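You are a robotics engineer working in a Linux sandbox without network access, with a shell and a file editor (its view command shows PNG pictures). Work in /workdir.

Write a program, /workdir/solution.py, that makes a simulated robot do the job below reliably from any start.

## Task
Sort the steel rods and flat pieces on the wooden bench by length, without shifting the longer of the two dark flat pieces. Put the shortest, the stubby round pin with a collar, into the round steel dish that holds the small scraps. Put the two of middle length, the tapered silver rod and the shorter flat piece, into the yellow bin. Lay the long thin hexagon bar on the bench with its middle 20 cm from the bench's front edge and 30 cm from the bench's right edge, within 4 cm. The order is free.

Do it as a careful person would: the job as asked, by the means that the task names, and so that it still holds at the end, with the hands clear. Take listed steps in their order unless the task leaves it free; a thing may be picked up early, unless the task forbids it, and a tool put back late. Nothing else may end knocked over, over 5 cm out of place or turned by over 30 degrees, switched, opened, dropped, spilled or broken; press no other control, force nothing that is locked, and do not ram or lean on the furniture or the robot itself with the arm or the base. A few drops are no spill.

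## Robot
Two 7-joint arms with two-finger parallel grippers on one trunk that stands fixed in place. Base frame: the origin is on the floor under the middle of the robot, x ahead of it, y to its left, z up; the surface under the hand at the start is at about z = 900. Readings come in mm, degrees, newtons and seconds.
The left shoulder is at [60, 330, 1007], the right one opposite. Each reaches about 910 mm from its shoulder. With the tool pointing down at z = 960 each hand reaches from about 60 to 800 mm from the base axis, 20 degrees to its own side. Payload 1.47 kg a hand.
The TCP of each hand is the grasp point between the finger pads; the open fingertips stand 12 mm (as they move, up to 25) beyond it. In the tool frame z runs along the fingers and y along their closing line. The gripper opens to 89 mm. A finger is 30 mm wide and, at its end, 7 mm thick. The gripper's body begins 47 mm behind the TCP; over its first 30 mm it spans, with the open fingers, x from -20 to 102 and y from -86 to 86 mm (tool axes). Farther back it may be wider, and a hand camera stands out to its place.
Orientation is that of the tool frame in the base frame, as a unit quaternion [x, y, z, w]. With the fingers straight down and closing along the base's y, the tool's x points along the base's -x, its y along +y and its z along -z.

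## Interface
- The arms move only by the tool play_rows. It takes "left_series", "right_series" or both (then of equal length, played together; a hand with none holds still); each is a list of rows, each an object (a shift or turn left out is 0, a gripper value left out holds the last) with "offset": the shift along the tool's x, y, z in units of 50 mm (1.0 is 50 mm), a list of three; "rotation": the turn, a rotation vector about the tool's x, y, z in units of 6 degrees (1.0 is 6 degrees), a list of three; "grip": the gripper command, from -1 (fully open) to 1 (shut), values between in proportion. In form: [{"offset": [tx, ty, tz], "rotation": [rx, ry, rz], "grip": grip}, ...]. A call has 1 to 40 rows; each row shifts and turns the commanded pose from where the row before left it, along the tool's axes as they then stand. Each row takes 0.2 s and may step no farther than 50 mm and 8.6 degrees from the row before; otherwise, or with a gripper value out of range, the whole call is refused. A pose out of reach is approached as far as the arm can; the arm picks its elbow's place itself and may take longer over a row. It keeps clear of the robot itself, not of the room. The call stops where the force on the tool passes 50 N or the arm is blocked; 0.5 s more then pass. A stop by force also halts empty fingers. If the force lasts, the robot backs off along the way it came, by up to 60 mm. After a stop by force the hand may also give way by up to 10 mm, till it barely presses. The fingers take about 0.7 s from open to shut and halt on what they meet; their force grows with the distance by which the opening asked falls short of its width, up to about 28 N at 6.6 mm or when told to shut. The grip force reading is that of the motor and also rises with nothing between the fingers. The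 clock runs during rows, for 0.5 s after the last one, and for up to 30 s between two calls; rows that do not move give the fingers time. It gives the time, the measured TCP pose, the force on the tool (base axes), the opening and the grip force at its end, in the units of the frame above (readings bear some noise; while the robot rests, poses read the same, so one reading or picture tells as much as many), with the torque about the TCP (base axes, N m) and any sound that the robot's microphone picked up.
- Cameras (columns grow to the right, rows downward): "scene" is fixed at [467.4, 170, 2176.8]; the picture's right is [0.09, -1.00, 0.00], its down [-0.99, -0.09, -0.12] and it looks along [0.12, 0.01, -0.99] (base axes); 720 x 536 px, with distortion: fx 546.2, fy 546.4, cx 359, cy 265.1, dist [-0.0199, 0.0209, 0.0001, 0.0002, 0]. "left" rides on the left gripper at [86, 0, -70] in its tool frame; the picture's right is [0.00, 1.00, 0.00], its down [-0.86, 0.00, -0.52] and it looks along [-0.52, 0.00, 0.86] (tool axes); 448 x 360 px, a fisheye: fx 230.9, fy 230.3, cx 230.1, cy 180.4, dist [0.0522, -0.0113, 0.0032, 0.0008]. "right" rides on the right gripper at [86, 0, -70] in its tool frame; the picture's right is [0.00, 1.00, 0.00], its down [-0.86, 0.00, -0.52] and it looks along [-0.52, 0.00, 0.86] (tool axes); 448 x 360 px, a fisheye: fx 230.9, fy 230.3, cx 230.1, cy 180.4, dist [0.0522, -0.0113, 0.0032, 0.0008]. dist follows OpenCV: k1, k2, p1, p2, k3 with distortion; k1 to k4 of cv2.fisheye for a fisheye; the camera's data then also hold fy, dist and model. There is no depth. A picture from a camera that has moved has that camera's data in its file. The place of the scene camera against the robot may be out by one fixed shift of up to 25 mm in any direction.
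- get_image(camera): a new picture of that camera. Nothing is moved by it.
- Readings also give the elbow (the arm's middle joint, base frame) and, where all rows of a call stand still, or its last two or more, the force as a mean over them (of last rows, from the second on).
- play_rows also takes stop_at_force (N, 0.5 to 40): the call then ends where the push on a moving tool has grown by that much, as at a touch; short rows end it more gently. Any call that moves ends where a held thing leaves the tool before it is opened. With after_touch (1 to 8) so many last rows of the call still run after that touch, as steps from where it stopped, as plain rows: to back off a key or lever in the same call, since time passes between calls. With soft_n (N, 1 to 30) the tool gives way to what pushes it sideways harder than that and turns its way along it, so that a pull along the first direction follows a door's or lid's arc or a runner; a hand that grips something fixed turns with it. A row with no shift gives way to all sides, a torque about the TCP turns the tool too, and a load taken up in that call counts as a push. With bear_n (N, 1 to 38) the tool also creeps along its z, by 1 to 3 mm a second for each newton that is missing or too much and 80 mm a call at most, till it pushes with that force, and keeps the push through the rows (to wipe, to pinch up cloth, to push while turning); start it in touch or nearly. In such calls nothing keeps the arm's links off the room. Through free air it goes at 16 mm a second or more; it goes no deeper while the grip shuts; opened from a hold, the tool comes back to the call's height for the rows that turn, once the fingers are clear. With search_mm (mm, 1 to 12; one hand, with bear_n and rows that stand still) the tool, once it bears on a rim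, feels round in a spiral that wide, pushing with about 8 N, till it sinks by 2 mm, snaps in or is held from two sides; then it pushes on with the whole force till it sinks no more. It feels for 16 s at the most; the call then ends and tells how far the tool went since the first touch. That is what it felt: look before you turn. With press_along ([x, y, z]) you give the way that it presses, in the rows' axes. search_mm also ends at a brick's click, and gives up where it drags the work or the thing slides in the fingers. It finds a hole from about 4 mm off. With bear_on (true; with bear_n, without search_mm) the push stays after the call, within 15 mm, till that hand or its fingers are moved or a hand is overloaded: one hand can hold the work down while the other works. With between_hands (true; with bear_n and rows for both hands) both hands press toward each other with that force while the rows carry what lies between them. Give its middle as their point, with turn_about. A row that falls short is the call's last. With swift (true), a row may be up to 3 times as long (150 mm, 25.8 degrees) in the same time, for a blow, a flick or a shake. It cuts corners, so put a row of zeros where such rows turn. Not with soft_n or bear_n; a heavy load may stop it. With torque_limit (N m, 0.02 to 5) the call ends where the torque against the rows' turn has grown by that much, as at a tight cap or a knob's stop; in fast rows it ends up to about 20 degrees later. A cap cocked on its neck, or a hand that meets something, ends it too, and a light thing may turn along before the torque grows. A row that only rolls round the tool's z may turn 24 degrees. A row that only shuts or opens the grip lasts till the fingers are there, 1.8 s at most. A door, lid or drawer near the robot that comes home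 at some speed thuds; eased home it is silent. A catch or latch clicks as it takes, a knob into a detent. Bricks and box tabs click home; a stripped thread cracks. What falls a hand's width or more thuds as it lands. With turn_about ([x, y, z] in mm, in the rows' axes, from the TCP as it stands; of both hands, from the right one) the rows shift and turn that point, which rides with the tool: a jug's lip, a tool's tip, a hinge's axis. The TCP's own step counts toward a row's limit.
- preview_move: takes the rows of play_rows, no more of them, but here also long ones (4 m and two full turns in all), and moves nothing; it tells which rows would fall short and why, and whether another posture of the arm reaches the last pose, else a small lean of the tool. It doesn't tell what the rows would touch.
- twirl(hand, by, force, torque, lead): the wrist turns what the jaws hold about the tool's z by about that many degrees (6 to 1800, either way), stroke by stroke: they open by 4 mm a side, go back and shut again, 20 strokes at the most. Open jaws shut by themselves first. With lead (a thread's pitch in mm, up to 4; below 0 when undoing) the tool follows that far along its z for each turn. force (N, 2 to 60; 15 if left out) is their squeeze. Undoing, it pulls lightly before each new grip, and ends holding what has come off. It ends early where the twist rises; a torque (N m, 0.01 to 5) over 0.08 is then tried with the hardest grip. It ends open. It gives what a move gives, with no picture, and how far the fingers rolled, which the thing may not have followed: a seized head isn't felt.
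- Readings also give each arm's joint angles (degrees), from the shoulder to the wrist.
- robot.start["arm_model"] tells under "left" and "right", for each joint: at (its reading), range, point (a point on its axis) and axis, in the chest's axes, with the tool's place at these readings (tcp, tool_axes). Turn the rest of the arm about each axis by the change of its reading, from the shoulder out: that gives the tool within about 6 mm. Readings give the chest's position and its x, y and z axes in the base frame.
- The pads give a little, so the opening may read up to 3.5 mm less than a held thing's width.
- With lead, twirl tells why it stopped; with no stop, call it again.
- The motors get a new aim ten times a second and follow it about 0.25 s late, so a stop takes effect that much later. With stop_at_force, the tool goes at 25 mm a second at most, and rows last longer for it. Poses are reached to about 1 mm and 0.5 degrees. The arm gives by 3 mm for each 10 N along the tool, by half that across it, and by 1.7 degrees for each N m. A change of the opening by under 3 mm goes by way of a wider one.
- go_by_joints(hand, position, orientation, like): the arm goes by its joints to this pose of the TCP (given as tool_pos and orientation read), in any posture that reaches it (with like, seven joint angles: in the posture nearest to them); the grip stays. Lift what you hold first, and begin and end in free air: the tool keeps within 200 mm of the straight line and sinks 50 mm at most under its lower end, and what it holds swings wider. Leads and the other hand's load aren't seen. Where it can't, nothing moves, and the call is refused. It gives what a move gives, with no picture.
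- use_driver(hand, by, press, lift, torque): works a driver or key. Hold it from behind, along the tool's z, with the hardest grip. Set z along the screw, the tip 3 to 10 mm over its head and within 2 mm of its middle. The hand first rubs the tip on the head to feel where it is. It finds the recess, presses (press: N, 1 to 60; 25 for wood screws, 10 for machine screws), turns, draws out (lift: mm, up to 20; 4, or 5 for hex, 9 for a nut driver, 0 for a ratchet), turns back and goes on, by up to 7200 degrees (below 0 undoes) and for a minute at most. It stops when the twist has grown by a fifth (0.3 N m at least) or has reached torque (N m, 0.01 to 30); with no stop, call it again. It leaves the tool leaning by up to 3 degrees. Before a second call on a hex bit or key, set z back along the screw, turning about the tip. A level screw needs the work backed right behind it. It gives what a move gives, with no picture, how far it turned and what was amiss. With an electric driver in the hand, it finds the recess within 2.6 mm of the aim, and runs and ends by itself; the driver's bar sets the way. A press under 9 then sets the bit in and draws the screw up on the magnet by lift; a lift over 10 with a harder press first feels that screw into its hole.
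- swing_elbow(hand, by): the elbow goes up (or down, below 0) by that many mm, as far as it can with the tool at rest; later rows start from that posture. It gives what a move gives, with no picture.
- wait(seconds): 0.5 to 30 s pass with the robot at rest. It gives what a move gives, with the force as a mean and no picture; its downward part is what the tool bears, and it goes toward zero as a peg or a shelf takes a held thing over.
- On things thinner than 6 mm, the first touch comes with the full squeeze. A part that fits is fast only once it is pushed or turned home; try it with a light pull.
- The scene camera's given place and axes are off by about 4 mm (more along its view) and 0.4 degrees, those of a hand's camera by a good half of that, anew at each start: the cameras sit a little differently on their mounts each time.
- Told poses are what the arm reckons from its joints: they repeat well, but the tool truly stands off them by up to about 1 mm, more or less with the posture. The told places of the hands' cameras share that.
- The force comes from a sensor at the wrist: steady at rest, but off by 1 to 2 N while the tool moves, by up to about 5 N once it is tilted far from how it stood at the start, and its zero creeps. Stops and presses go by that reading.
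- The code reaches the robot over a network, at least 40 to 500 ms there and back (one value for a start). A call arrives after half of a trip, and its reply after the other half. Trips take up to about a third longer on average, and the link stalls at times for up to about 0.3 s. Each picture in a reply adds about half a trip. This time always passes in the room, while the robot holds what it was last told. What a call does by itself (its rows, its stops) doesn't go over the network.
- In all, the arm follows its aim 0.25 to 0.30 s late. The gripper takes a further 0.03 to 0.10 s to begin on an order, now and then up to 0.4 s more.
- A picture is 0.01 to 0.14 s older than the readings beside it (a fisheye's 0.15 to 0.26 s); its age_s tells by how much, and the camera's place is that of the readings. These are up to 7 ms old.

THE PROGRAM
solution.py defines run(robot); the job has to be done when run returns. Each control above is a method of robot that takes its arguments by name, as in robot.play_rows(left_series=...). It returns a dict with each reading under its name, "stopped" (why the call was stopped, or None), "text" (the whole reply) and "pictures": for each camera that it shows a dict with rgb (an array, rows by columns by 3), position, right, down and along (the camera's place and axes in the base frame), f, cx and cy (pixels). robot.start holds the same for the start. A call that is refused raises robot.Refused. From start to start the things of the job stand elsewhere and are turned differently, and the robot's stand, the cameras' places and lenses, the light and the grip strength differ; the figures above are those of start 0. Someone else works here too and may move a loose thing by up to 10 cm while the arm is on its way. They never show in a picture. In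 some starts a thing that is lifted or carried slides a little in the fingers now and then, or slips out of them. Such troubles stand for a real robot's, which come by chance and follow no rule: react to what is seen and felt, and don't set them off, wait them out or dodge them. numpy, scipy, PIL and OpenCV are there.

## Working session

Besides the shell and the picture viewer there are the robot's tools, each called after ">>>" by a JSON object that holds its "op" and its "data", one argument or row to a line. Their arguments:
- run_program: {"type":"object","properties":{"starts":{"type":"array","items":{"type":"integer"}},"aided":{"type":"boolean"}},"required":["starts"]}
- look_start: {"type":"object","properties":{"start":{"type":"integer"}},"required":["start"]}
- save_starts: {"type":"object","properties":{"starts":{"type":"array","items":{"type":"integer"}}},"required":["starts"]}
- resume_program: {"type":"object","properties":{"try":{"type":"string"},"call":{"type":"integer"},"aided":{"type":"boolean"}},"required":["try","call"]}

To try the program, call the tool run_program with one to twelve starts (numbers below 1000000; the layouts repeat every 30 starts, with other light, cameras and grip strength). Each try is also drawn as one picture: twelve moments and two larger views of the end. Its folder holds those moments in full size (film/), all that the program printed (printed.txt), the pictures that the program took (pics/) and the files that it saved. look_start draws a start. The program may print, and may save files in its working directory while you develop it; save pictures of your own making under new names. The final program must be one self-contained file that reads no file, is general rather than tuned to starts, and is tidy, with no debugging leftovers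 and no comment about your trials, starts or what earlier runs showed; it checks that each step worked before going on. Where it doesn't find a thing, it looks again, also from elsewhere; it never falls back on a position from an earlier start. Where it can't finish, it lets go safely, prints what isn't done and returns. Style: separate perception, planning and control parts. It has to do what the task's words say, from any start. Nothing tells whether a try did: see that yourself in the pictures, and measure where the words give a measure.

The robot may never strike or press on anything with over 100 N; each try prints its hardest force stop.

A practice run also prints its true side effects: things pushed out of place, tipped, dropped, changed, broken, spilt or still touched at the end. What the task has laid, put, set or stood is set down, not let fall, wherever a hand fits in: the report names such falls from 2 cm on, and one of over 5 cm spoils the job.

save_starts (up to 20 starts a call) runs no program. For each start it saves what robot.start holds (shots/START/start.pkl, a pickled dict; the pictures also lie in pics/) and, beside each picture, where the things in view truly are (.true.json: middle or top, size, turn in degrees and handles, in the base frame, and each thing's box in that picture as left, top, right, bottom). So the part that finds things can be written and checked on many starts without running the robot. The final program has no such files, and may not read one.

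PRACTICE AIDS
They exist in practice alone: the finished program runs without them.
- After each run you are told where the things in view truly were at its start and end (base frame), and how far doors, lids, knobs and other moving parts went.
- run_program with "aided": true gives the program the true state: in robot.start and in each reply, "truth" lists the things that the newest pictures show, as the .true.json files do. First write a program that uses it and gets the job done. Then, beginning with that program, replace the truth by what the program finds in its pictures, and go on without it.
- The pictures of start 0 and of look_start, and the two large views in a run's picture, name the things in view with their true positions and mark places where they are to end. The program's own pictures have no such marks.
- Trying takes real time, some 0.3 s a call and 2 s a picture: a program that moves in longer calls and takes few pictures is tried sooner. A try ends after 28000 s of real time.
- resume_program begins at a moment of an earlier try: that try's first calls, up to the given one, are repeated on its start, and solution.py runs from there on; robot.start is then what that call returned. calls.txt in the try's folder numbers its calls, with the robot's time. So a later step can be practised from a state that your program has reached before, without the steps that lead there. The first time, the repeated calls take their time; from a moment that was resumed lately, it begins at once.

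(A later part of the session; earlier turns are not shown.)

```bash
cd /workdir; cat src/p2_plan.py
```

```text
# ======================================================================================
# Planning
# ======================================================================================

WANTED_ROOM = np.array([8.0, 15.0, 20.0, 35.0, 8.0])    # by group of spheres
TRAVEL_ROOM, LIFT = 30.0, 40.0
SIDES = {"left": 1, "right": -1}
NUDGE_LEAN, NUDGE_BACK, NUDGE_OUT = 8.0, 7.0, 4.0

Load = namedtuple("Load", "name hold width")            # hold: the piece's pose in the tool frame
Grasp = namedtuple("Grasp", "hover tool opening load cost")
Placing = namedtuple("Placing", "path opening way_out cost")    # path: from hovering to resting
Route = namedtuple("Route", "out across joints into")   # straight out, across by the joints, straight in
Plan = namedtuple("Plan", "side grasp final cost")      # final: goal, not a stop on the way


def close(a, b):
    distance, angle = apart(a, b)
    return distance < 14 and angle < 7


def detour(pose, near):
    if near is None or close(pose, near):
        return 0.0
    return 0.8 + apart(pose, near)[1] / 300


def rest_pose(side):
    return tool_pose((270, 560 * SIDES[side], 1220), 40 * SIDES[side], 10)


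def viewpoint(side, x, y, height, tilt):
    """Tool pose that holds the camera over a place, turned halfway from ahead to outward."""
    tool = tool_pose((x, y, BENCH_Z + height), bearing(np.array([x, y - 330 * SIDES[side]])) / 2, tilt)
    return side, tool @ shift(-CAMERA_MOUNT)


def front_viewpoints(variant):
    """Over the front of the bench, wherever that may stand."""
    x, y = 390 + (0, 35, -25)[variant % 3], (0, -50, 50)[variant % 3]
    stops = (("left", 140), ("left", 460), ("right", -160), ("right", -470))
    return [viewpoint(side, x, across + y, 400, 25) for side, across in stops]


def back_viewpoints(corner, variant):
    x, y = corner[0] + 395 + (0, -40, -20)[variant % 3], (0, 50, -50)[variant % 3]
    stops = (("right", -420), ("right", -140), ("left", 450), ("left", 160))
    return [viewpoint(side, x, across + y, 320, 40) for side, across in stops]


class Arm:
    """Joint model of one arm. It works with the elbow up, the third joint at zero."""

    LINK_RADII = np.array([60, 60, 60, 62, 60, 52, 46, 44, 48, 48], float)

    def __init__(self, start, side):
        model = start["arm_model"][side]
        chest = shift(start["chest position"])
        chest[:3, :3] = np.array(start["chest axes"]).T
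        self.reference = np.array(model["at"])
        self.points = carry(chest, np.array(model["point"]))
        self.axes = unit(np.array(model["axis"]) @ chest[:3, :3].T)
        tool = shift(model["tcp"])
        tool[:3, :3] = Rotation.from_matrix(np.array(model["tool_axes"]).T).as_matrix()
        self.tool = chest @ tool
        self.shoulder = self.points[0]
        self.sense = np.sign(self.axes[0, 2])

    def chain(self, joints):
        """Tool poses, joint points and joint axes for rows of joint angles."""
        moved = np.tile(np.eye(4), (len(joints), 1, 1))
        points, axes = [], []
        for point, axis, angle in zip(self.points, self.axes, np.radians(joints - self.reference).T):
            points.append(moved[:, :3, :3] @ point + moved[:, :3, 3])
            axes.append(moved[:, :3, :3] @ axis)
            cross = np.cross(np.eye(3), axis)
            step = np.tile(np.eye(4), (len(joints), 1, 1))
            step[:, :3, :3] += (np.sin(angle)[:, None, None] * cross
                                + (1 - np.cos(angle))[:, None, None] * (cross @ cross))
            step[:, :3, 3] = point - step[:, :3, :3] @ point
            moved = moved @ step
        return moved @ self.tool, np.stack(points, axis=1), np.stack(axes, axis=1)

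    def solve(self, tools):
        """Joint angles for tool poses, and whether each is reached well within the limits."""
        azimuth = bearing(tools[:, :3, 3] - 245 * tools[:, :3, 2] - self.shoulder)
        joints = np.tile([0.0, 10, 0, 85, 0, 60, 0], (len(tools), 1))
        joints[:, 0] = self.sense * azimuth
        joints[:, 6] = -self.sense * wrapped(bearing(tools[:, :3, 1]) + 90 - azimuth)
        free, busy = [0, 1, 3, 4, 5, 6], np.arange(len(tools))
        for _ in range(25):
            reached, points, axes = self.chain(joints[busy])
            twist = Rotation.from_matrix(tools[busy, :3, :3] @ reached[:, :3, :3].transpose(0, 2, 1))
            error = np.hstack([tools[busy, :3, 3] - reached[:, :3, 3], 200 * twist.as_rotvec()])
            columns = np.dstack([np.cross(axes, reached[:, None, :3, 3] - points), 200 * axes])[:, free]
            step = np.linalg.solve(columns @ columns.transpose(0, 2, 1) + 9 * np.eye(6),
                                   columns @ error[..., None])[..., 0]
            step = np.degrees(step) / np.maximum(1, np.abs(step).max(axis=1, keepdims=True) / 0.4)
            joints[np.ix_(busy, free)] += step
            busy = busy[np.linalg.norm(error, axis=1) > 0.1]
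            if not len(busy):
                break
        joints[:, 6] = wrapped(joints[:, 6])
        good = np.all((joints > [-130, -100, -1, 36, -85, -15, -160])
                      & (joints < [130, 95, 1, 165, 85, 165, 160]), axis=1)
        good[busy] = False
        return joints, good

    def links(self, joints):
        """Centres of the spheres that cover the arm from the shoulder to the wrist."""
        tools, points, _ = self.chain(joints)
        shoulder, upper, elbow, wrist = (points[:, i] for i in (1, 2, 3, 4))
        behind = tools[:, :3, 3] - 235 * tools[:, :3, 2]
        centres = [shoulder + share * (upper - shoulder) for share in (0.3, 0.6, 0.9)]
        centres += [elbow + share * (wrist - elbow) for share in (0, 0.2, 0.4, 0.6, 0.8, 1)]
        return np.stack(centres + [(wrist + behind) / 2], axis=1)


class Planner:
    """Chooses grasps, placings and routes that keep the arms clear of the layout."""

    def __init__(self, arms, layout):
        self.arms, self.layout = arms, layout

    # ---- clearance -------------------------------------------------------------------

    def room(self, side, tools, joints, opening, load=None, without=(), touching=False):
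        """Clearance of each group of spheres at each pose; touching frees fingers and load
        from the bench top."""
        spheres = hand_spheres(opening)
        if load is not None:
            skin = carry(load.hold, SHAPES[load.name].skin())
            spheres = np.vstack([spheres, np.c_[skin, np.zeros(len(skin)), np.full(len(skin), LOAD)]])
            without = (load.name, *without)
        arm = self.arms[side]
        centres = np.hstack([carry(tools, spheres[:, :3]), arm.links(joints)])
        radii = np.r_[spheres[:, 3], arm.LINK_RADII]
        groups = np.r_[spheres[:, 4], np.full(len(arm.LINK_RADII), LINKS)]
        height = centres[..., 2] - BENCH_Z
        if touching:
            height[:, (groups == FINGERS) | (groups == LOAD)] = np.inf
        gaps = np.minimum(self.layout.distance(centres, without, horizon=100.0), height) - radii
        return np.stack([gaps[:, groups == group].min(axis=1, initial=99.0) for group in range(5)], axis=1)

    def rate(self, side, paths, opening, load=None, without=()):
        """Cost of each of several equally long tool paths; infinite if it cannot be done."""
        paths = np.asarray(paths)
        count, length = paths.shape[:2]
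        joints, good = self.arms[side].solve(paths.reshape(-1, 4, 4))
        joints = joints.reshape(count, length, 7)
        good = good.reshape(count, length).all(axis=1) & (np.ptp(joints[..., 6], axis=1) < 90)
        costs = np.full(count, np.inf)
        if good.any():
            joints = joints[good]
            room = self.room(side, paths[good].reshape(-1, 4, 4), joints.reshape(-1, 7),
                             opening, load, without, touching=True)
            room = room.reshape(-1, length, 5).min(axis=1)
            strain = np.stack([(55 - joints[..., 3]) / 19, (np.abs(joints[..., 4]) - 25) / 40,
                               (18 - joints[..., 5]) / 18, (np.abs(joints[..., 6]) - 135) / 25],
                              axis=-1).max(axis=1)
            cost = 4 * (np.clip(1 - room / WANTED_ROOM, 0, None) ** 2).sum(axis=1)
            cost += (np.clip(strain, 0, None) ** 2).sum(axis=1)
            costs[good] = np.where(room.min(axis=1) > 0, cost, np.inf)
        return costs

    # ---- grasps ----------------------------------------------------------------------

    def standing_pin_grasps(self, side):
        """Round the shaft, under the head, or by the head itself, from any side."""
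        foot = self.layout.poses[PIN][:3, 3]
        outward = bearing(foot - self.arms[side].shoulder)
        styles = [(tilt, (tilt - 65) / 2, height, 25.0, 0.0)
                  for tilt, height in product((40, 45, 50, 55, 60, 65), (43, 55))]
        styles += [(tilt, -5 * np.sin(np.radians(tilt)), 95 + 5 * np.cos(np.radians(tilt)), 36.0, 1.0)
                   for tilt in (0, 20, 35, 45, 55, 62)]
        for tilt, ahead, height, width, cost in styles:
            relative = tool_pose((ahead, 0, height), 0, tilt)
            for swing in (0, -12, 12, -25, 25, -40, 40, -55, 55) + (-90, 90) * (tilt == 0):
                tool = shift(foot) @ turn(Z, outward + swing) @ relative
                for hover in (tool @ shift(-80 * Z), shift(75 * Z) @ tool @ shift(-25 * Z)):
                    yield Grasp(hover, tool, 58.0, Load(PIN, inverse(relative), width),
                                cost + (swing / 60) ** 2)

    def lying_grasps(self, name):
        """From above, across the piece, near its centre of mass; the tool may lean along it."""
        pose, piece = self.layout.poses[name], PIECES[name]
        axis = pose[:3, 2] if name == PIN else pose[:3, 0]
        centre = carry(pose, piece.centre[None])[0]
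        if name == PIN:
            styles = [(1, tilt, offset, 0.0) for tilt, offset in ((-30, -3), (-38, -6), (-45, -8))]
            styles += [(flip, 0, -5, 0.5) for flip in (1, -1)]
        else:
            offsets = {SHORT_FLAT: (13, -13), ROD: (0, -8), HEX_BAR: (0,)}[name]
            styles = [(flip, tilt, offset, (tilt / 22) ** 2)
                      for flip, tilt, offset in product((1, -1), (0, 7, -7, 14, -14, 22, -22), offsets)]
        under = {PIN: 16.0, SHORT_FLAT: 6.0, ROD: 9.0, HEX_BAR: 8.0}[name]
        for (flip, tilt, offset, cost), gap in product(styles, (13.0, 7.0)):
            point = centre + offset * axis
            lean = np.radians(abs(tilt))
            lowest = max(point[2] - under, BENCH_Z + 2.0)
            height = lowest + fingertip(piece.width) * np.cos(lean) + FINGER_HALF_WIDTH * np.sin(lean)
            tool = tool_pose(point, bearing(flip * axis), tilt)
            tool = tool @ shift(-Z * (height - point[2]) / np.cos(lean))
            if name == SHORT_FLAT and flip * offset < 0:
                cost += 1.5     # the end under the camera would be out of its view
            if name == ROD:
                cost += 0.3 * (flip < 0) + 0.2 * (offset != 0)
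            hover = shift(65 * Z) @ tool
            yield Grasp(hover, tool, piece.width + 2 * gap,
                        Load(name, inverse(tool) @ pose, piece.width), cost)

    def grasps(self, side, name, near=None):
        """The possible grasps of a piece where it lies, the best first; those that start near
        a given pose are favoured."""
        standing = name == PIN and self.layout.poses[PIN][2, 2] > 0.7
        options = list(self.standing_pin_grasps(side) if standing else self.lying_grasps(name))
        rated = []
        for opening in {grasp.opening for grasp in options}:
            batch = [grasp for grasp in options if grasp.opening == opening]
            paths = [[*line(grasp.hover, grasp.tool, 4), shift(LIFT * Z) @ grasp.tool] for grasp in batch]
            rated += [grasp._replace(cost=grasp.cost + cost + detour(grasp.hover, near))
                      for grasp, cost in zip(batch, self.rate(side, paths, opening)) if np.isfinite(cost)]
        return sorted(rated, key=lambda grasp: grasp.cost)

    # ---- placings --------------------------------------------------------------------

    def bin_paths(self, load):
        """Poses of a piece on its way into the bin. The flat piece is nearly as long as the
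        bin, so it goes in one end first and is levelled inside."""
        frame = self.layout.poses[BIN]
        other = ROD if load.name == SHORT_FLAT else SHORT_FLAT
        floor = BIN_FLOOR + self.layout.inside(other, BIN) * 2 * SHAPES[other].high[2]
        end, half = SHAPES[load.name].high[[0, 2]]
        for facing in (0, 180):
            if load.name == ROD:
                for along in (0, -8, 8):
                    heights = np.r_[np.linspace(BIN_RIM + 22, floor + 22, 4), floor] + half
                    yield [frame @ shift((along, 0, z)) @ turn(Z, facing) for z in heights], abs(along) / 40
                continue
            for sense, slope in product((-1, 1), (20, 14)):
                foot = shift((-sense * end, 0, half)) @ turn(Z, facing)
                stages = [(BIN_RIM + 20, 7, slope), (floor + 60, 7, slope), (floor + 14, 1.5, slope),
                          (floor + 8, 1.5, slope / 2), (floor + 8, 2, 0), (floor, 2, 0)]
                path = []
                for z, gap, angle in stages:
                    gap += 2 * half * np.sin(np.radians(angle))
                    corner = shift((sense * (BIN_INNER_END - gap), 0, z)) @ turn(Y, sense * angle)
                    path.append(frame @ corner @ foot)
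                yield path, 0.4 * (sense > 0) + 0.5 * (slope < 20)

    def upright_pin(self, side, load, foot, swing):
        """Pose of the held pin standing at a place, with the tool pointing outward."""
        fingers = load.hold[2, :3] + 0.01 * load.hold[0, :3]
        return shift(foot) @ turn(Z, bearing(foot - self.arms[side].shoulder) + swing - bearing(fingers))

    def dish_paths(self, side, load):
        """Poses of the pin on its way into the dish: in low from the front, because of the shelf."""
        foot = self.layout.poses[DISH][:3, 3] + DISH_FLOOR * Z
        over = DISH_RIM - DISH_FLOOR + 10
        for swing in (0, -8, 8, -16, 16, -25, 25):
            rest = self.upright_pin(side, load, foot, swing)
            inward = -unit((rest @ inverse(load.hold))[:3, 2] * (1, 1, 0))
            stages = ((115, over + 5), (75, over), (34, over), (15, 21), (0, 18), (0, 0))
            yield [shift(back * inward + up * Z) @ rest for back, up in stages], (swing / 25) ** 2

    def nudges(self, side, load, resting):
        """Tool poses and strokes, as far as they can be done: the pin, leaning a little, goes out
        from the middle of the dish and pushes scraps aside with the low edge of its collar."""
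        foot = (resting @ load.hold)[:3, 3]
        lean_of_tool = np.hypot(resting[0, 2], resting[1, 2])
        nudges = []
        for ahead, aside in np.array([(1, 1), (-1, -1), (1, -1), (-1, 1)]) * NUDGE_LEAN / np.sqrt(2):
            tool = resting @ turn(Y, -ahead) @ turn(Z, aside / max(lean_of_tool, 0.4))
            pin = tool @ load.hold
            way = unit(pin[:3, 2] * (1, 1, 0))
            start = shift(foot - pin[:3, 3] - NUDGE_BACK * way + 3 * Z) @ tool
            nudges.append((start, (NUDGE_BACK + NUDGE_OUT) * way))
        paths = [[shift(16 * Z) @ start, shift(stroke) @ start] for start, stroke in nudges]
        costs = self.rate(side, paths, load.width, load)
        return [nudge for nudge, cost in zip(nudges, costs) if np.isfinite(cost)]

    def bench_paths(self, side, load, spots):
        """Poses of a piece that is set down on the bench top at one of the spots."""
        for spot, cost in spots:
            if load.name == PIN and abs(load.hold[2, 2]) > 0.2:
                rests = [self.upright_pin(side, load, spot, 0)]
            elif load.name == PIN:
                rests = [shift(spot + 21 * Z) @ turn(Z, yaw) @ turn(Y, 90) @ shift(-55 * Z)
                         @ turn(Z, 180 - bearing(-load.hold[2, :3])) for yaw in range(0, 360, 45)]
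            else:
                middle = shift(spot + SHAPES[load.name].high[2] * Z)
                rests = [middle @ turn(Z, yaw) for yaw in range(0, 360, 15 if len(spots) == 1 else 90)]
            for rest in rests:
                x, y, _ = (carry(rest, SHAPES[load.name].skin()) - self.layout.corner).T
                if x.min() > 10 and y.min() > 10:
                    yield [shift(z * Z) @ rest for z in (45, 10, 0)], cost + 0.3 * (x.min() < 40)

    def free_spots(self, load, near):
        """Open places of the bench top that both arms reach, the roomiest and nearest first."""
        grid = np.array([(x, y, BENCH_Z) for x in np.arange(self.layout.corner[0] + 70, 620, 35)
                         for y in np.arange(-280, 300, 35)])
        room = self.layout.distance(grid + 10 * Z, without=(load.name,), horizon=150.0)
        reach = np.max([np.linalg.norm((grid - arm.shoulder)[:, :2], axis=1) for arm in self.arms.values()], axis=0)
        costs = (1 - room / 150) * 3 + np.clip(reach - 620, 0, None) / 40
        if near is not None:
            costs += np.linalg.norm(grid[:, :2] - near[:2, 3], axis=1) / 200
        return [(grid[i], costs[i]) for i in np.argsort(costs)[:24]]

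    def placing(self, side, load, final=True, near=None):
        """The best way to put a held piece at its goal, or else down at a free spot."""
        without, opening = (), 58.0 if load.name == PIN else load.width + 20
        if not final:
            options = self.bench_paths(side, load, self.free_spots(load, near))
        elif load.name == HEX_BAR:
            options = self.bench_paths(side, load, [(self.layout.bar_place(), 0.0)])
        elif load.name == PIN:
            options = self.dish_paths(side, load)
        else:
            options, opening = self.bin_paths(load), load.width + 8
            without = [name for name in PIECES if self.layout.inside(name, BIN)]
        options = [(np.array(path) @ inverse(load.hold), cost) for path, cost in options]
        if not options:
            return None
        costs = self.rate(side, [path for path, _ in options], load.width, load, without)
        costs += [cost + detour(path[0], near) for path, cost in options]
        if not np.isfinite(costs.min()):
            return None
        path, cost = options[int(np.argmin(costs))][0], costs.min()
        if final and load.name == PIN:
            return Placing(path, opening, path[::-1], cost + 0.4 * (4 - len(self.nudges(side, load, path[-1]))))
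        if load.name == PIN:
            return Placing(path, opening, [path[-1] @ shift(-80 * Z)], cost)
        return Placing(path, opening, [shift(max(path[0, 2, 3] - path[-1, 2, 3] - 10, 65) * Z) @ path[-1]], cost)

    def plan(self, name, sides=tuple(SIDES), near=None):
        """The best hand and grasp to take a piece to its goal, or else to a free spot."""
        grasps = {side: self.grasps(side, name, near) for side in sides}
        for final in (True, False):
            best = None
            for side in sides:
                placings = {}
                for grasp in grasps[side]:
                    if best is not None and (grasp.cost >= best.cost or not final):
                        break
                    key = grasp.load.hold.round(2).tobytes()
                    if key not in placings:
                        placings[key] = self.placing(side, grasp.load, final)
                    if placings[key] and (best is None or grasp.cost + placings[key].cost < best.cost):
                        best = Plan(side, grasp, final, grasp.cost + placings[key].cost)
            if best is not None:
                return best
        return None

    # ---- routes ----------------------------------------------------------------------

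    def exits(self, side, tool, opening, load):
        """Short straight ways up and inward from a pose: (length, room, poses, last joints)."""
        arm = self.arms[side]
        inward = unit((arm.shoulder - tool[:3, 3]) * (1, 1, 0))
        found = []
        for up, back in product((0, 35, 70, 120, 180), (0, 50, 130)):
            poses = line(tool, shift(up * Z + back * inward) @ tool, 6)
            if back and load is not None and poses[-1, 0, 3] < self.layout.corner[0] + 40:
                continue        # a load stays over the bench
            joints, good = arm.solve(poses)
            if good[1:].all() or up + back == 0:
                room = self.room(side, poses, joints, opening, load).min(axis=1)
                found.append((np.hypot(up, back), room, poses, joints[-1]))
        return found

    def route(self, side, start, wrist, goal, opening, load=None):
        """A clear route between two tool poses. The wrist angle tells which way round the hand
        may turn."""
        arm = self.arms[side]
        if not arm.solve(goal[None])[1][0]:
            return None
        outs, ins = (self.exits(side, end, opening, load) for end in (start, goal))
        wanted = min(TRAVEL_ROOM, outs[0][1][0] - 2, ins[0][1][0] - 2)
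        best, best_room = None, min(wanted, 4.0)
        for out, into in sorted(product(outs, ins), key=lambda pair: pair[0][0] + pair[1][0]):
            room = min(out[1].min(), into[1].min())
            if room <= best_room and room < wanted:
                continue
            first = out[3].copy()
            first[6] = wrist + wrapped(first[6] - wrist)
            count = int(np.abs(into[3] - first).max() / 3) + 4
            joints = np.linspace(first, into[3], count)
            poses = arm.chain(joints)[0]
            poses[0], poses[-1] = out[2][-1], into[2][-1]
            across = self.room(side, poses, joints, opening, load).min(axis=1)
            away = np.minimum(*(np.linalg.norm(poses[:, :3, 3] - end[:3, 3], axis=1) for end in (start, goal)))
            shortfall = np.minimum(wanted + away / 5, TRAVEL_ROOM) - across
            room = min(room, wanted - shortfall.max())
            route = Route(out[2], poses, joints, into[2][::-1])
            if room >= wanted:
                return route
            if room > best_room:
                best, best_room = route, room
        return best
```

```bash
cd /workdir; cat src/p3_control.py src/p4_job.py
```

```text
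# ======================================================================================
# Control
# ======================================================================================

ROW_MM, ROW_DEGREES, ROWS_PER_CALL = 50.0, 6.0, 40
GRIP_TOLERANCE = 5.5


class Setback(Exception):
    """A step did not work out; the job has to look again and try anew."""


class Hand:
    """One arm with its gripper and camera."""

    def __init__(self, robot, side):
        self.robot, self.side = robot, side
        self.opening, self.load = FULL_OPENING, None
        self.read(robot.start)
        self.aim = self.pose

    def read(self, reply):
        self.pose = shift(reply[f"{self.side}_tool_pos"])
        self.pose[:3, :3] = Rotation.from_quat(reply[f"{self.side}_orientation"]).as_matrix()
        self.joints = np.array(reply[f"{self.side}_joint angles"], float)
        self.width = reply[f"{self.side}_width"]
        self.force = np.array(reply.get(f"{self.side}_mean force", reply[f"{self.side}_ft_force"]), float)

    def arrived(self, reply, aim):
        """Take in the reply to a move and tell whether the hand is where it was sent."""
        self.read(reply)
        distance, angle = apart(self.pose, aim)
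        there = reply["stopped"] is None and distance < 6 and angle < 3
        self.aim = aim if there else self.pose
        if self.load is not None and not there:
            self.weigh()
        if self.load is not None and not self.holds():
            raise Setback(f"the {self.load.name} has slipped from the fingers")
        return there

    def holds(self):
        return self.load is not None and abs(self.width - self.load.width) < GRIP_TOLERANCE

    def picture(self):
        return View(self.robot.get_image(camera=self.side)["pictures"][self.side], self.side,
                    self.pose, self.width)

    def weigh(self):
        """The downward force on the resting tool."""
        self.read(self.robot.wait(seconds=0.5))
        return -self.force[2]

    def grip(self, opening):
        if opening != self.opening:
            self.opening = opening
            command = float(np.clip(1 - 2 * opening / FULL_OPENING, -1, 1))
            self.read(self.robot.play_rows(**{f"{self.side}_series": [{"grip": command}]}))

    def waypoints(self, poses, pace, spin):
        """Evenly spaced poses along a path, at most pace mm and spin degrees apart."""
        path = [self.aim, *poses]
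        lengths = [max(np.divide(apart(a, b), (pace, spin))) + 1e-6 for a, b in zip(path, path[1:])]
        marks = np.cumsum([0.0] + lengths)
        if marks[-1] < 0.01:
            return []
        places = np.interp(np.linspace(0, marks[-1], int(np.ceil(marks[-1])) + 1)[1:], marks, range(len(path)))
        starts = np.minimum(places.astype(int), len(path) - 2)
        return [between(path[i], path[i + 1], place - i) for i, place in zip(starts, places)]

    def play(self, waypoints, **options):
        """Go through the waypoints in one call; False if it was stopped on the way."""
        rows = []
        for before, after in zip([self.aim, *waypoints], waypoints):
            step = inverse(before) @ after
            twist = Rotation.from_matrix(step[:3, :3]).as_rotvec(degrees=True)
            rows.append({"offset": (step[:3, 3] / ROW_MM).tolist(), "rotation": (twist / ROW_DEGREES).tolist()})
        return self.arrived(self.robot.play_rows(**{f"{self.side}_series": rows}, **options), waypoints[-1])

    def move(self, poses, pace=20.0, spin=4.0):
        """Follow a path that is known to be free."""
        waypoints = self.waypoints(poses, pace, spin)
        for first in range(0, len(waypoints), ROWS_PER_CALL):
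            if not self.play(waypoints[first:first + ROWS_PER_CALL]):
                raise Setback(f"the {self.side} arm was stopped on its way")

    def feel(self, poses, force, pace=5.0, spin=2.0):
        """Follow a path slowly; True if it ended early at a touch."""
        waypoints = self.waypoints(poses, pace, spin)
        return not all(self.play(waypoints[first:first + ROWS_PER_CALL], stop_at_force=force)
                       for first in range(0, len(waypoints), ROWS_PER_CALL))

    def swing(self, pose, joints):
        """Go by the joints to a pose in open air, into the given posture."""
        orientation = Rotation.from_matrix(pose[:3, :3]).as_quat().tolist()
        try:
            reply = self.robot.go_by_joints(hand=self.side, position=pose[:3, 3].tolist(),
                                            orientation=orientation, like=joints.tolist())
        except self.robot.Refused:
            return self.move([pose], pace=30.0, spin=6.0)
        if not self.arrived(reply, pose):
            raise Setback(f"the {self.side} arm was stopped on its way")

    def follow(self, route):
        """Travel along a route in short stretches, each ending with the elbow up. A load is
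        carried by rows, which are gentler and stop at once if it slips."""
        pace = 40.0 if self.load is None else 20.0
        self.move(route.out, pace)
        for part in np.array_split(range(len(route.joints)), len(route.joints) // 16 + 1):
            pose, joints = route.across[part[-1]], route.joints[part[-1]]
            if self.load is not None or close(pose, self.aim):
                self.move(route.across[part], pace)
            if not close(pose, self.aim) or abs(self.joints[2]) > 12:
                self.swing(pose, joints)
        self.move(route.into, pace)


# ======================================================================================
# The job
# ======================================================================================

GOALS = {PIN: DISH, SHORT_FLAT: BIN, ROD: BIN, HEX_BAR: None}
MOST_ROUNDS = 12
TOUCH, BUMP = 2.5, 4.0      # newtons: setting a piece down, meeting something unforeseen


class Job:
    """Looks the bench over, then moves piece after piece and checks each step."""

    def __init__(self, robot):
        self.robot = robot
        self.layout = Layout()
        self.sight = Sight(self.layout)
        self.planner = Planner({side: Arm(robot.start, side) for side in SIDES}, self.layout)
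        self.hands = {side: Hand(robot, side) for side in SIDES}

    # ---- getting about and looking ---------------------------------------------------

    def travel(self, hand, goal):
        route = self.planner.route(hand.side, hand.aim, hand.joints[6], goal, hand.width, hand.load)
        if route is None:
            raise Setback(f"the {hand.side} hand has no clear way")
        hand.follow(route)

    def park(self, hand):
        if not close(hand.aim, rest_pose(hand.side)):
            self.travel(hand, rest_pose(hand.side))

    def take_turn(self, side):
        """Clear the way for one hand."""
        for hand in self.hands.values():
            if hand.side != side:
                self.park(hand)
        return self.hands[side]

    def unfold(self):
        for side in sorted(SIDES, key=lambda side: -SIDES[side] * self.hands[side].pose[1, 3]):
            pose = rest_pose(side)
            self.hands[side].swing(pose, self.planner.arms[side].solve(pose[None])[0][0])

    def pictures(self, viewpoints):
        views = []
        for side, pose in viewpoints:
            hand = self.take_turn(side)
            hand.grip(FULL_OPENING)
            self.travel(hand, pose)
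            views.append(hand.picture())
        return views

    def survey(self, variant=0):
        """Look over the front and then the back of the bench; each variant from other places."""
        views = self.pictures(front_viewpoints(variant))
        if self.layout.corner is None and not self.sight.find_bench(views):
            raise Setback("the edges of the bench were not seen")
        views += self.pictures(back_viewpoints(self.layout.corner, variant))
        self.sight.survey(views)

    def look(self, hand, names):
        """Find the named things anew from where the hand is, and how its load sits."""
        view = hand.picture()
        if hand.load is not None:
            hand.load = self.sight.in_hand(view, hand.load)
        self.sight.refresh(view, names, hand.load)
        for name in names:
            if name not in self.layout.poses:
                raise Setback(f"the {name} is not where it was expected")

    # ---- picking up ------------------------------------------------------------------

    def grasp(self, hand, grasp):
        """Reach round a piece and shut the fingers on it; False, back at the hover pose, if it
        is not there as planned."""
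        name = grasp.load.name
        expected = self.layout.poses[name]
        if not hand.feel([grasp.hover, grasp.tool], BUMP):
            self.sight.refresh(hand.picture(), [name])
            seen = self.layout.poses.setdefault(name, expected)
            if apart(seen, expected)[0] < 7:
                hand.grip(0.0)
                if abs(hand.width - grasp.load.width) < GRIP_TOLERANCE:
                    return True
                hand.grip(grasp.opening)
        hand.move([grasp.hover], pace=12.0)
        return False

    def lift(self, hand, load):
        empty = hand.weigh()
        hand.load = load
        del self.layout.poses[load.name]
        hand.move([shift(LIFT * Z) @ hand.aim], pace=8.0)
        if hand.weigh() - empty < 0.4 * PIECES[load.name].weight:
            raise Setback(f"the weight of the {load.name} is not felt")
        self.look(hand, [])

    def pick_up(self, hand, plan):
        """Hover over a piece until a fresh look agrees with the plan, then take it up."""
        name = plan.grasp.load.name
        for _ in range(5):
            hand.grip(plan.grasp.opening)
            self.travel(hand, plan.grasp.hover)
            self.look(hand, [name])
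            plan = self.planner.plan(name, [hand.side], near=hand.aim)
            if plan is None:
                break
            hand.grip(plan.grasp.opening)
            if close(plan.grasp.hover, hand.aim) and self.grasp(hand, plan.grasp):
                self.lift(hand, plan.grasp.load)
                return plan
        raise Setback(f"the {name} could not be grasped")

    # ---- setting down ----------------------------------------------------------------

    def bring(self, hand, final):
        """Carry the load until a fresh look agrees with the placing that was planned."""
        container = GOALS[hand.load.name] if final else None
        placing = self.planner.placing(hand.side, hand.load, final, near=hand.aim)
        for _ in range(4):
            if placing is None:
                break
            self.travel(hand, placing.path[0])
            self.look(hand, [container] if container else [])
            placing = self.planner.placing(hand.side, hand.load, final, near=hand.aim)
            if placing is not None and close(placing.path[0], hand.aim):
                return placing
        raise Setback(f"there is no way to set the {hand.load.name} down as planned")

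    def touch_down(self, hand, rest):
        """Lower the load until it is borne; how far above its planned rest that happened."""
        if not hand.feel([shift(-14 * Z) @ rest], TOUCH, pace=1.5):
            raise Setback(f"the {hand.load.name} found nothing to rest on")
        return hand.pose[2, 3] - rest[2, 3]

    def seat_pin(self, hand, rest):
        """Stand the pin on the floor of the dish. While it meets scraps instead, which it might
        topple from, ease them aside."""
        above = shift(16 * Z)
        for _ in range(2):
            if self.touch_down(hand, rest) < 4:
                return
            for start, stroke in self.planner.nudges(hand.side, hand.load, rest):
                hand.move([above @ rest, above @ start], pace=8.0, spin=3.0)
                self.touch_down(hand, start)
                raised = shift(1.0 * Z) @ hand.aim
                hand.move([raised], pace=2.0)
                hand.feel([shift(stroke) @ raised], BUMP, pace=2.0)
                hand.move([above @ raised], pace=8.0)
            hand.move([above @ rest], pace=8.0, spin=3.0)
        self.touch_down(hand, rest)

    def release(self, hand, opening):
        """Open the fingers, at first only a little, and note where the piece is left."""
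        load, hand.load = hand.load, None
        self.layout.poses[load.name] = hand.pose @ load.hold
        hand.grip(hand.width + 4)
        hand.grip(opening)

    def set_down(self, hand, placing, final):
        name, (*way_in, rest) = hand.load.name, placing.path
        hand.move(way_in[:1])
        if hand.feel(way_in[1:], BUMP):
            nearest = int(np.argmin([apart(pose, hand.pose)[0] for pose in way_in]))
            hand.move([shift(8 * Z) @ hand.aim, *way_in[:max(nearest, 1)][::-1]], pace=10.0)
            return False
        if name == PIN and final:
            self.seat_pin(hand, rest)
        else:
            self.touch_down(hand, rest)
        self.release(hand, placing.opening)
        hand.move(placing.way_out, pace=12.0)
        self.look(hand, [name])
        return True

    def move_piece(self, plan):
        hand = self.take_turn(plan.side)
        plan = self.pick_up(hand, plan)
        for _ in range(3):
            if self.set_down(hand, self.bring(hand, plan.final), plan.final):
                return
        raise Setback(f"something is in the way of the {hand.load.name}")

    def let_go(self, hand):
        """Empty a hand: set its load down at a free spot, or else right where it is."""
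        if hand.holds():
            try:
                self.set_down(hand, self.bring(hand, False), False)
            except Setback as setback:
                print(f"{setback}.")
        if hand.holds():
            hand.feel([shift((BENCH_Z - hand.pose[2, 3]) * Z) @ hand.aim], TOUCH, pace=3.0)
            self.release(hand, hand.width + 14)
        hand.load = None

    # ---- the whole -------------------------------------------------------------------

    def left_to_do(self):
        return [name for name in GOALS if not self.layout.sorted(name)]

    def next_plan(self):
        """The first piece that is easily taken to its goal, or else the least awkward move.
        The flat piece goes into the bin before the rod if it can."""
        plans = []
        for name in self.left_to_do():
            if name in self.layout.poses and GOALS[name] in (None, *self.layout.poses):
                plan = self.planner.plan(name)
                if plan is not None:
                    early = name == ROD and not self.layout.sorted(SHORT_FLAT)
                    plans.append((plan.cost + 20 * early + 40 * (not plan.final), plan))
                    if plans[-1][0] < 6:
                        break
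        return min(plans, key=lambda entry: entry[0])[1] if plans else None

    def work(self):
        surveys, plan = 0, None
        for _ in range(MOST_ROUNDS):
            try:
                if plan is None:
                    for hand in self.hands.values():
                        self.let_go(hand)
                    surveys += 1
                    self.survey(surveys - 1)
                    if not self.left_to_do():
                        return
                else:
                    self.move_piece(plan)
                plan = self.next_plan()
            except Setback as setback:
                print(f"Trying again: {setback}.")
                plan = None

    def finish(self):
        for hand in self.hands.values():
            try:
                self.let_go(hand)
                self.park(hand)
            except (Setback, self.robot.Refused) as trouble:
                print(f"The {hand.side} hand stays where it is: {trouble}.")
        for name in self.left_to_do():
            print(f"Not done: the {name} was not seen at its goal.")
        if not self.left_to_do():
            print("All four pieces are at their goals.")


def run(robot):
    job = Job(robot)
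    try:
        job.unfold()
        job.work()
    except (Setback, robot.Refused) as trouble:
        print(f"Giving up: {trouble}.")
    job.finish()
```

```bash
cd /workdir/dev; for f in shim.py tr.sh ev.sh evalp.py data.py ov.py offline.py; do echo "#### $f"; cat $f; done
```

```text
#### shim.py
"""Development harness: loads the parts, logs calls and pictures, may replace perception by truth."""
import sys,pickle,time,traceback; sys.path.insert(0,'/workdir/dev')
import numpy as np
from offline import load_src,NAMES,true_pose,true_clutter
np.set_printoptions(suppress=True,precision=1,linewidth=170)

import builtins
def print(*a,**k):
    k.pop('file',None)
    with open('trace.txt','a') as f: builtins.print(*a,file=f,**k)
def both(*a):
    print(*a); builtins.print(*a)

class Spy:
    def __init__(s,robot): s.r=robot; s.start=robot.start; s.Refused=robot.Refused; s.truth={}; s.n=0; s.last=robot.start
    def __getattr__(s,name):
        f=getattr(s.r,name)
        def call(**k):
            s.n+=1; r=f(**k); moved=[]
            for t in r.get('truth') or []:
                if t['name']=='steel offcut':
                    key=t['name']+str(min(range(4),key=lambda i:np.linalg.norm(np.subtract(s.truth['steel offcut%d'%i]['centre'],t['centre'])) if 'steel offcut%d'%i in s.truth else 22))
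                    t=dict(t,name=key)
                o=s.truth.get(t['name'])
                if o and 'centre' in t and np.linalg.norm(np.subtract(o['centre'],t['centre']))>3: moved.append(f"{t['name']}->{t['centre']} {t['yaw']} {t['tilt']}")
                s.truth[t['name']]=t
            if name=='get_image':
                r['pictures'][k['camera']]['truth']={t['name']:t for t in r.get('truth') or []}; r['pictures'][k['camera']]['call']=s.n; r['pictures'][k['camera']]['things']=r.get('truth')
                print(f"  #{s.n} picture {k['camera']}",*moved)
            else:
                s.last=r; h=k.get('hand') or ('left' if 'left_series' in k else 'right' if 'right_series' in k else s.h); s.h=h
                rows=k.get(h+'_series',[]); extra={a:b for a,b in k.items() if a in('stop_at_force','by')}
                print(f"  #{s.n} t{r['t']} {name[:5]} {h[0]} n{len(rows)} {extra or ''} p{r[h+'_tool_pos']} w{r[h+'_width']} F{r[h+'_ft_force']} q{np.round(r[h+'_joint angles']).astype(int)}",(r['stopped'] or '')[:110],*moved,*[v for a,v in r.items() if 'sound' in a or 'hear' in a])
            return r
        return call

def make(fake):
    g=load_src('p0_model',*([] if fake else ['p1_perception']),'p2_plan','p3_control','p4_job'); log=[]; g['print']=both
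    if fake:
        class View:
            def __init__(s,pic,side,tool,width): s.args=(pic,side,tool,width)
        class Sight:
            def __init__(s,layout): s.layout=layout
            def find_bench(s,views):
                T={}
                for v in views: T.update(v.args[0]['truth'])
                t=T['fitting bench top']['top']; s.layout.corner=np.array([t[0]-325,t[1]-630,900.]); s.layout.clutter=true_clutter(g,s.layout.corner); return True
            def survey(s,views):
                s.layout.poses.clear()
                for v in views:
                    for n,t in v.args[0]['truth'].items():
                        if n in NAMES: s.layout.poses[NAMES[n]]=true_pose(g,t)
            def refresh(s,view,names,load=None):
                seen={NAMES[n]:true_pose(g,t) for n,t in view.args[0]['truth'].items() if n in NAMES}
                if load: seen.pop(load.name,None)
                for n in names: s.layout.poses.pop(n,None)
                s.layout.poses.update(seen)
            def in_hand(s,view,load):
                for n,t in view.args[0]['truth'].items():
                    if NAMES.get(n)==load.name:
                        h=np.linalg.inv(view.args[2])@true_pose(g,t); d=h[:3,3]-load.hold[:3,3]; print('    in hand off',d,'tilt',t['tilt'])
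                        if np.linalg.norm(d)>3: return load._replace(hold=g['shift'](d*(1,0,1))@load.hold)
                return load
        g['View'],g['Sight']=View,Sight
    else:
        V=g['View']; init=V.__init__
        def keep(s,*a): init(s,*a); s.args=a
        V.__init__=keep
    S=g['Sight']
    def wrap(name):
        f=getattr(S,name)
        def call(s,views,*a):
            vs=views if isinstance(views,list) else [views]; t=time.process_time()
            entry={'what':name,'views':[v.args for v in vs],'args':[tuple(x) if isinstance(x,tuple) else x for x in a],'before':dict(s.layout.poses),'corner':s.layout.corner}
            r=f(s,views,*a); entry['after']=dict(s.layout.poses); entry['result']=tuple(r) if isinstance(r,tuple) else r; log.append(entry)
            if not fake: report(g,s.layout,entry,time.process_time()-t)
            return r
        setattr(S,name,call)
    for n in ('find_bench','survey','refresh','in_hand'): wrap(n)
    J=g['Job']; mp=J.move_piece
    def move_piece(s,plan):
        both('PLAN',plan.grasp.load.name,plan.side,'final' if plan.final else 'RELAY',round(plan.cost,2),'tilt',round(np.degrees(np.arccos(min(1,-plan.grasp.tool[2,2]))))); return mp(s,plan)
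    J.move_piece=move_piece
    def run(robot):
        try: g['run'](Spy(robot))
        except Exception: both(traceback.format_exc())
        pickle.dump(log,open('log.pkl','wb'))
    return run

def report(g,layout,entry,seconds):
    T={}
    for v in entry['views']: T.update(v[0].get('truth',{}))
    T={NAMES[n]:true_pose(g,t) for n,t in T.items() if n in NAMES}
    def say(n,p):
        return f"{n} {p[:3,3]} {g['bearing'](p[:3,0]):.0f}"+(f" err{p[:3,3]-T[n][:3,3]}" if n in T else '')
    if entry['what']=='find_bench': print('    corner',layout.corner,f'{seconds:.1f}s')
    elif entry['what']=='in_hand': print('    hold',entry['result'][1][:3,3],'was',entry['args'][0][1][:3,3],say(entry['result'][0],entry['views'][0][2]@entry['result'][1]),f'{seconds:.1f}s')
    else: print('   ',entry['what'],f'{seconds:.1f}s',' | '.join(say(n,p) for n,p in layout.poses.items() if entry['before'].get(n) is not p),'GONE',[n for n in entry['before'] if n not in layout.poses])
#### tr.sh
#!/bin/bash
sed -e 's/steel offcut[0-9]->\[[^]]*\] [-0-9.]* [0-9]*//g; s/stopped in row \([0-9]*\) ([a-z]* hand): the force on the tool changed.*pose now/FORCE\1/; s/; the commanded pose is now the measured one//; s/stop_at_force/saf/; s/\.0\([],]\)/\1/g' /workdir/runs/$1/trace.txt | cut -c1-${2:-200}
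#### ev.sh
#!/bin/bash
export OMP_NUM_THREADS=1 OPENBLAS_NUM_THREADS=1; w=$1; shift; cd /workdir
python dev/evalp.py $w 0 "$@" > /tmp/o0 2>&1 & python dev/evalp.py $w 1 "$@" > /tmp/o1 2>&1; wait; cat /tmp/o0 /tmp/o1 > /tmp/ev_$w.txt
#### evalp.py
"""Replays the logged looks through the real perception."""
import sys,time; sys.path.insert(0,'/workdir/dev')
from ov import *
from collections import namedtuple
Load=namedtuple('Load','name hold width')
def mid(n,p): return carry(p,OUTLINES[n].middle[None])[0]
def err(n,p,t):
    d=mid(n,p)-mid(n,t); a=np.degrees(np.arccos(min(1,abs(long_axis(n,p)@long_axis(n,t)) if n in(HEX_BAR,SHORT_FLAT,LONG_FLAT) else long_axis(n,p)@long_axis(n,t)))) if n!=DISH else 0
    return d,a
def replay(r,what):
    L=Layout(); S=Sight(L); ims=[]; seen={}
    def V(a):
        k=id(a[0])
        if k not in seen: seen[k]=S.view(*a)
        return seen[k]
    loc=S.locate; info={}
    def locate(n,*a):
        loc(n,*a); info[n]=S.last
    S.locate=locate
    def say(i,tag,n,T,a=None):
        p=L.poses.get(n); f=info.get(n) or []
        s=f'{r} {i} {tag} {n[:9]:9} '
        if p is None: s+='MISSING' if n in T else 'none'; bad=n in T
        else:
            rival=[x for x in f if np.linalg.norm(mid(n,x[1].pose)-mid(n,p))>8 or err(n,x[1].pose,p)[1]>15]
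            s+=f'sup {f[0][1].support:.2f} len {f[0][1].length:.0f} merit {f[0][0]:.0f} rival {rival[0][0] if rival else 0:.0f} '
            if n in T: d,an=err(n,p,T[n]); s+=f'err {d} {an:.1f}'; bad=np.linalg.norm(d)>6 or an>4
            else: s+=f'NOTRUTH {mid(n,p)}'; bad=True
        print(s,'BAD' if bad else '',flush=True)
    for i,e in enumerate(log(r)):
        T={}
        for a in e['views']: T.update(truths(a[0]))
        if e['what']=='find_bench':
            ok=S.find_bench([V(a) for a in e['views']]); print(r,'corner err',L.corner-log(r)[i+1]['corner'])
        elif e['what']=='survey':
            vs=[V(a) for a in e['views']]
            if 's' in what:
                L.poses=dict(e['before']); t=time.time(); S.survey(vs)
                for n in POSTURES: say(i,'survey',n,T)
                if i==1: pickle.dump(L.clutter,open(f'/tmp/clutter_{r}.pkl','wb')); print('time',time.time()-t)
        elif e['what']=='refresh' and 'r' in what:
            L.poses=dict(e['before']); names=[n for n in e['args'][0] if n in L.poses]; ld=Load(*e['args'][1]) if len(e['args'])>1 and e['args'][1] else None
            if ld and ld.name in T and ld.name!=PIN: 
                h=ld.hold.copy(); h[:3,3]=(inverse(e['views'][0][2])@T[ld.name])[:3,3]; ld=ld._replace(hold=h)
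            t=time.time(); S.refresh([V(e['views'][0])],names,ld)
            for n in names: say(i,f'refresh {time.time()-t:.1f}s moved {np.linalg.norm(e["before"][n][:3,3]-T[n][:3,3]) if n in T else -1:.0f}',n,T)
        elif e['what']=='in_hand' and 'h' in what:
            a=e['views'][0]; ld=Load(*e['args'][0]); t=time.time(); new=S.in_hand(V(a),ld); n=ld.name
            if n in T:
                tilt=[t['tilt'] for k,t in a[0]['truth'].items() if NAMES.get(k)==n][0]; p=a[2]@new.hold
                d=a[2][:3,:3].T@(mid(n,p)-mid(n,T[n])); mine=np.degrees(np.arccos(min(1,p[2,2])))
                print(r,i,'hand',n[:9],f'{time.time()-t:.1f}s merit {S.last:.0f} err',d,'tilt',tilt,f'{mine:.1f}','BAD' if np.linalg.norm(d)>4 or (abs(tilt-mine)>3 and tilt<50) else '',flush=True)
if __name__=='__main__':
    rs=[r for r in runs() if len(sys.argv)<4 or any(r.startswith(x) for x in sys.argv[3:])]
    for r in rs[int(sys.argv[2])::2]: replay(r,sys.argv[1])
#### data.py
import sys,glob,pickle,os; sys.path.insert(0,'/workdir/dev')
import numpy as np, cv2
from mont import mont
def runs(): return sorted(os.path.dirname(p).split('/')[-1] for p in glob.glob('/workdir/runs/*/log.pkl'))
def log(r): return pickle.load(open(f'/workdir/runs/{r}/log.pkl','rb'))
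def bgr(p): return np.ascontiguousarray(p['rgb'][...,::-1])
#### ov.py
import sys; sys.path.insert(0,'/workdir/dev')
from data import *
from offline import *
g=load_src('p0_model','p1_perception'); globals().update(g)
np.set_printoptions(suppress=True,precision=1,linewidth=170)
def truths(p): return {NAMES[n]:true_pose(g,t) for n,t in p['truth'].items() if n in NAMES}
def up(p,s=2,gm=1.6): return cv2.resize((255*(bgr(p)/255.)**(1/gm)).astype(np.uint8),None,fx=s,fy=s,interpolation=cv2.INTER_CUBIC)
def draw(im,v,name,pose,s=2,col=(0,255,0)):
    P,_=OUTLINES[name].edges(carry(inverse(pose),v.eye[None])[0])
    for u in (v.pixels(carry(pose,P))+.5)*s-.5:
        if np.abs(u).max()<5000: cv2.circle(im,tuple(int(round(a*8)) for a in u),7,col,-1,cv2.LINE_AA,3)
    return im
def crop(im,v,pose,name,s,m=20):
    u=v.pixels(carry(pose,OUTLINES[name].points))*s; a=np.maximum(u.min(0)-m,0).astype(int); b=(u.max(0)+m).astype(int)
    return im[a[1]:b[1],a[0]:b[0]]
#### offline.py
import sys,time; sys.path.insert(0,'/workdir/dev')
from geo import start; from tab import truth
def load_src(*parts):
    g={}
    for p in parts: exec(compile(open(f'/workdir/src/{p}.py').read(),p+'.py','exec'),g)
    return g
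NAMES={'locating pin':'collared pin','drift pin':'tapered rod','sawn flat bar':'shorter flat piece','hexagon bar':'hexagon bar','flat bar':'longer flat piece','offcut bin':'yellow bin','scrap dish':'scrap dish'}
def true_pose(g,t):
    import numpy as np
    sh,tu,Z,Y=g['shift'],g['turn'],g['Z'],g['Y']; c=np.array(t['centre'],float); n=t['name']
    if n=='locating pin':
        if t['tilt']<30: return sh(c-55*Z)
        return sh(c)@tu(Z,t['yaw'])@tu(Y,90)@sh(-55*Z)
    if n=='scrap dish': return sh([c[0],c[1],900])
    if n=='offcut bin': return sh([c[0],c[1],900])@tu(Z,t['yaw']-90)
    return sh(c)@tu(Z,t['yaw'])@tu(Y,t['tilt'] if n=='sawn flat bar' else 0)
def true_clutter(g,corner):
    import numpy as np
    o=corner+(-100,-50,0); X,Y,Zz=np.meshgrid(*[np.arange(n)*10. for n in (80,165,26)],indexing='ij'); X=X-100; Y=Y-50
    D=np.full(X.shape,100.)
    for x,y,r,h in ((500,590,53,121),(510,1050,82,76),(500,390,65,145),(40,1370,110,130)):
        D=np.minimum(D,np.hypot(np.maximum(np.hypot(X-x,Y-y)-r,0),np.maximum(Zz-h,0)))
    return o,10.,D
def true_layout(g,T):
    import numpy as np
    L=g['Layout'](); t=T['fitting bench top']['top']; L.corner=np.array([t[0]-325,t[1]-630,900.])
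    for n,m in NAMES.items():
        if n in T: L.poses[m]=true_pose(g,T[n])
    L.clutter=true_clutter(g,L.corner); return L
```

```bash
cd /workdir; time dev/ev.sh s; cat /tmp/ev_s.txt | grep -E "BAD|corner|time" | cut -c1-170 | head -90; grep -c . /tmp/ev_s.txt
```

```text
006_start0 corner err [0. 3. 0.]
time 13.43370795249939
006_start0 28 survey shorter f sup 0.69 len 406 merit 118 rival 84 err [-3.1 -6.  -0.7] 1.9 BAD
007_start2 corner err [-4.  1.  0.]
time 12.908454179763794
007_start4 corner err [-2.  4.  0.]
time 12.259920835494995
007_start4 33 survey shorter f sup 0.78 len 705 merit 267 rival 260 err [ 9.5 -1.5  0.9] 2.1 BAD
007_start6 corner err [4. 3. 0.]
time 13.57224154472351
008_start10 corner err [0. 5. 0.]
time 12.824872016906738
008_start10 4 survey collared  sup 0.55 len 408 merit 63 rival 38 err [-378.4  466.2  -26.6] 98.2 BAD
008_start10 9 survey shorter f sup 0.77 len 767 merit 285 rival 261 err [  5.3   1.  -34.5] 20.9 BAD
008_start10 9 survey collared  sup 0.49 len 358 merit 33 rival 0 err [-424.4  606.8   13. ] 90.0 BAD
008_start10 25 survey shorter f sup 0.50 len 753 merit 78 rival 76 err [  3.2   2.7 -28.1] 18.3 BAD
008_start10 25 survey collared  sup 0.57 len 455 merit 77 rival 34 err [-380.   467.5  -27. ] 97.2 BAD
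008_start10 39 survey shorter f sup 0.51 len 1050 merit 114 rival 87 err [ 13.9  -4.7 -30.4] 20.6 BAD
008_start10 39 survey collared  sup 0.56 len 364 merit 58 rival 56 err [-418.7  479.3   13. ] 90.0 BAD
008_start10 50 survey shorter f sup 0.67 len 775 merit 212 rival 200 err [  5.5   1.5 -34.2] 19.2 BAD
008_start10 50 survey collared  sup 0.49 len 349 merit 30 rival 0 err [-423.4  608.9   13. ] 90.0 BAD
008_start12 corner err [1. 4. 0.]
time 14.545856952667236
008_start14 corner err [4. 2. 0.]
time 11.621265888214111
008_start14 33 survey shorter f sup 0.76 len 738 merit 310 rival 0 err [ 6.  -3.9 -0.9] 0.9 BAD
008_start9 corner err [1. 2. 0.]
time 11.051622152328491
008_start9 9 survey collared  MISSING BAD
008_start9 36 survey collared  sup 0.60 len 446 merit 90 rival 0 err [-50.1 914.6  -1.6] 33.5 BAD
008_start9 42 survey collared  MISSING BAD
008_start9 48 survey shorter f sup 0.78 len 596 merit 258 rival 0 err [ 4.8  4.7 -0.8] 1.5 BAD
008_start9 48 survey collared  sup 0.49 len 707 merit 64 rival 0 err [-0.6 -3.9 -5.4] 89.8 BAD
007_start1 corner err [-1.  3.  0.]
time 13.273128271102905
007_start1 6 survey collared  sup 0.49 len 859 merit 81 rival 0 err [ 0.8 -2.9  4.4] 90.7 BAD
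007_start1 12 survey collared  sup 0.56 len 838 merit 138 rival 88 err [ 1.2  2.7 -6.3] 84.8 BAD
007_start1 25 survey collared  sup 0.54 len 833 merit 116 rival 86 err [ 0.7  3.  -5.6] 85.8 BAD
007_start1 31 survey collared  MISSING BAD
007_start1 37 survey collared  sup 0.54 len 842 merit 118 rival 67 err [ 0.6  2.3 -6.3] 86.3 BAD
007_start1 43 survey collared  sup 0.53 len 826 merit 109 rival 82 err [ 0.9  3.  -4.7] 86.2 BAD
007_start1 49 survey collared  sup 0.49 len 855 merit 73 rival 0 err [ 2.8 -5.6  0.3] 86.4 BAD
007_start3 corner err [6. 2. 0.]
time 15.207700252532959
007_start5 corner err [-1.  5.  0.]
time 11.195645093917847
007_start5 6 survey collared  sup 0.54 len 1135 merit 161 rival 19 err [ 2.5  1.  -3.1] 76.1 BAD
007_start5 12 survey collared  sup 0.51 len 836 merit 90 rival 56 err [ 4.   1.  -1.8] 76.1 BAD
007_start5 18 survey collared  sup 0.52 len 835 merit 98 rival 84 err [ 4.1  0.  -2.8] 75.8 BAD
007_start5 24 survey collared  sup 0.54 len 1124 merit 162 rival 138 err [ 4.3  0.4 -4.2] 74.0 BAD
007_start5 30 survey collared  sup 0.49 len 854 merit 77 rival 77 err [-6.3  8.6  1.6] 106.3 BAD
007_start5 36 survey collared  sup 0.52 len 836 merit 101 rival 82 err [ 3.2  0.3 -3.1] 75.8 BAD
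007_start5 42 survey collared  sup 0.54 len 1136 merit 156 rival 95 err [ 3.7  0.7 -4. ] 73.4 BAD
008_start1 corner err [-1.  3.  0.]
time 12.592623949050903
008_start1 30 survey shorter f sup 0.80 len 501 merit 201 rival 200 err [ 7.9 -5.7  1. ] 0.7 BAD
008_start11 corner err [-2.  2.  0.]
time 13.594592809677124
008_start13 corner err [7. 6. 0.]
time 13.905972242355347
008_start13 30 survey shorter f sup 0.87 len 363 merit 169 rival 166 err [ 2.3 14.4 -5.1] 2.1 BAD
008_start8 corner err [1. 6. 0.]
008_start8 1 survey yellow bi sup 0.35 len 3019 merit 812 rival 809 err [ 0.9 19.2  0. ] 180.0 BAD
time 11.241907596588135
415
real	6m45.790s
user	12m13.583s
sys	0m3.255s
```

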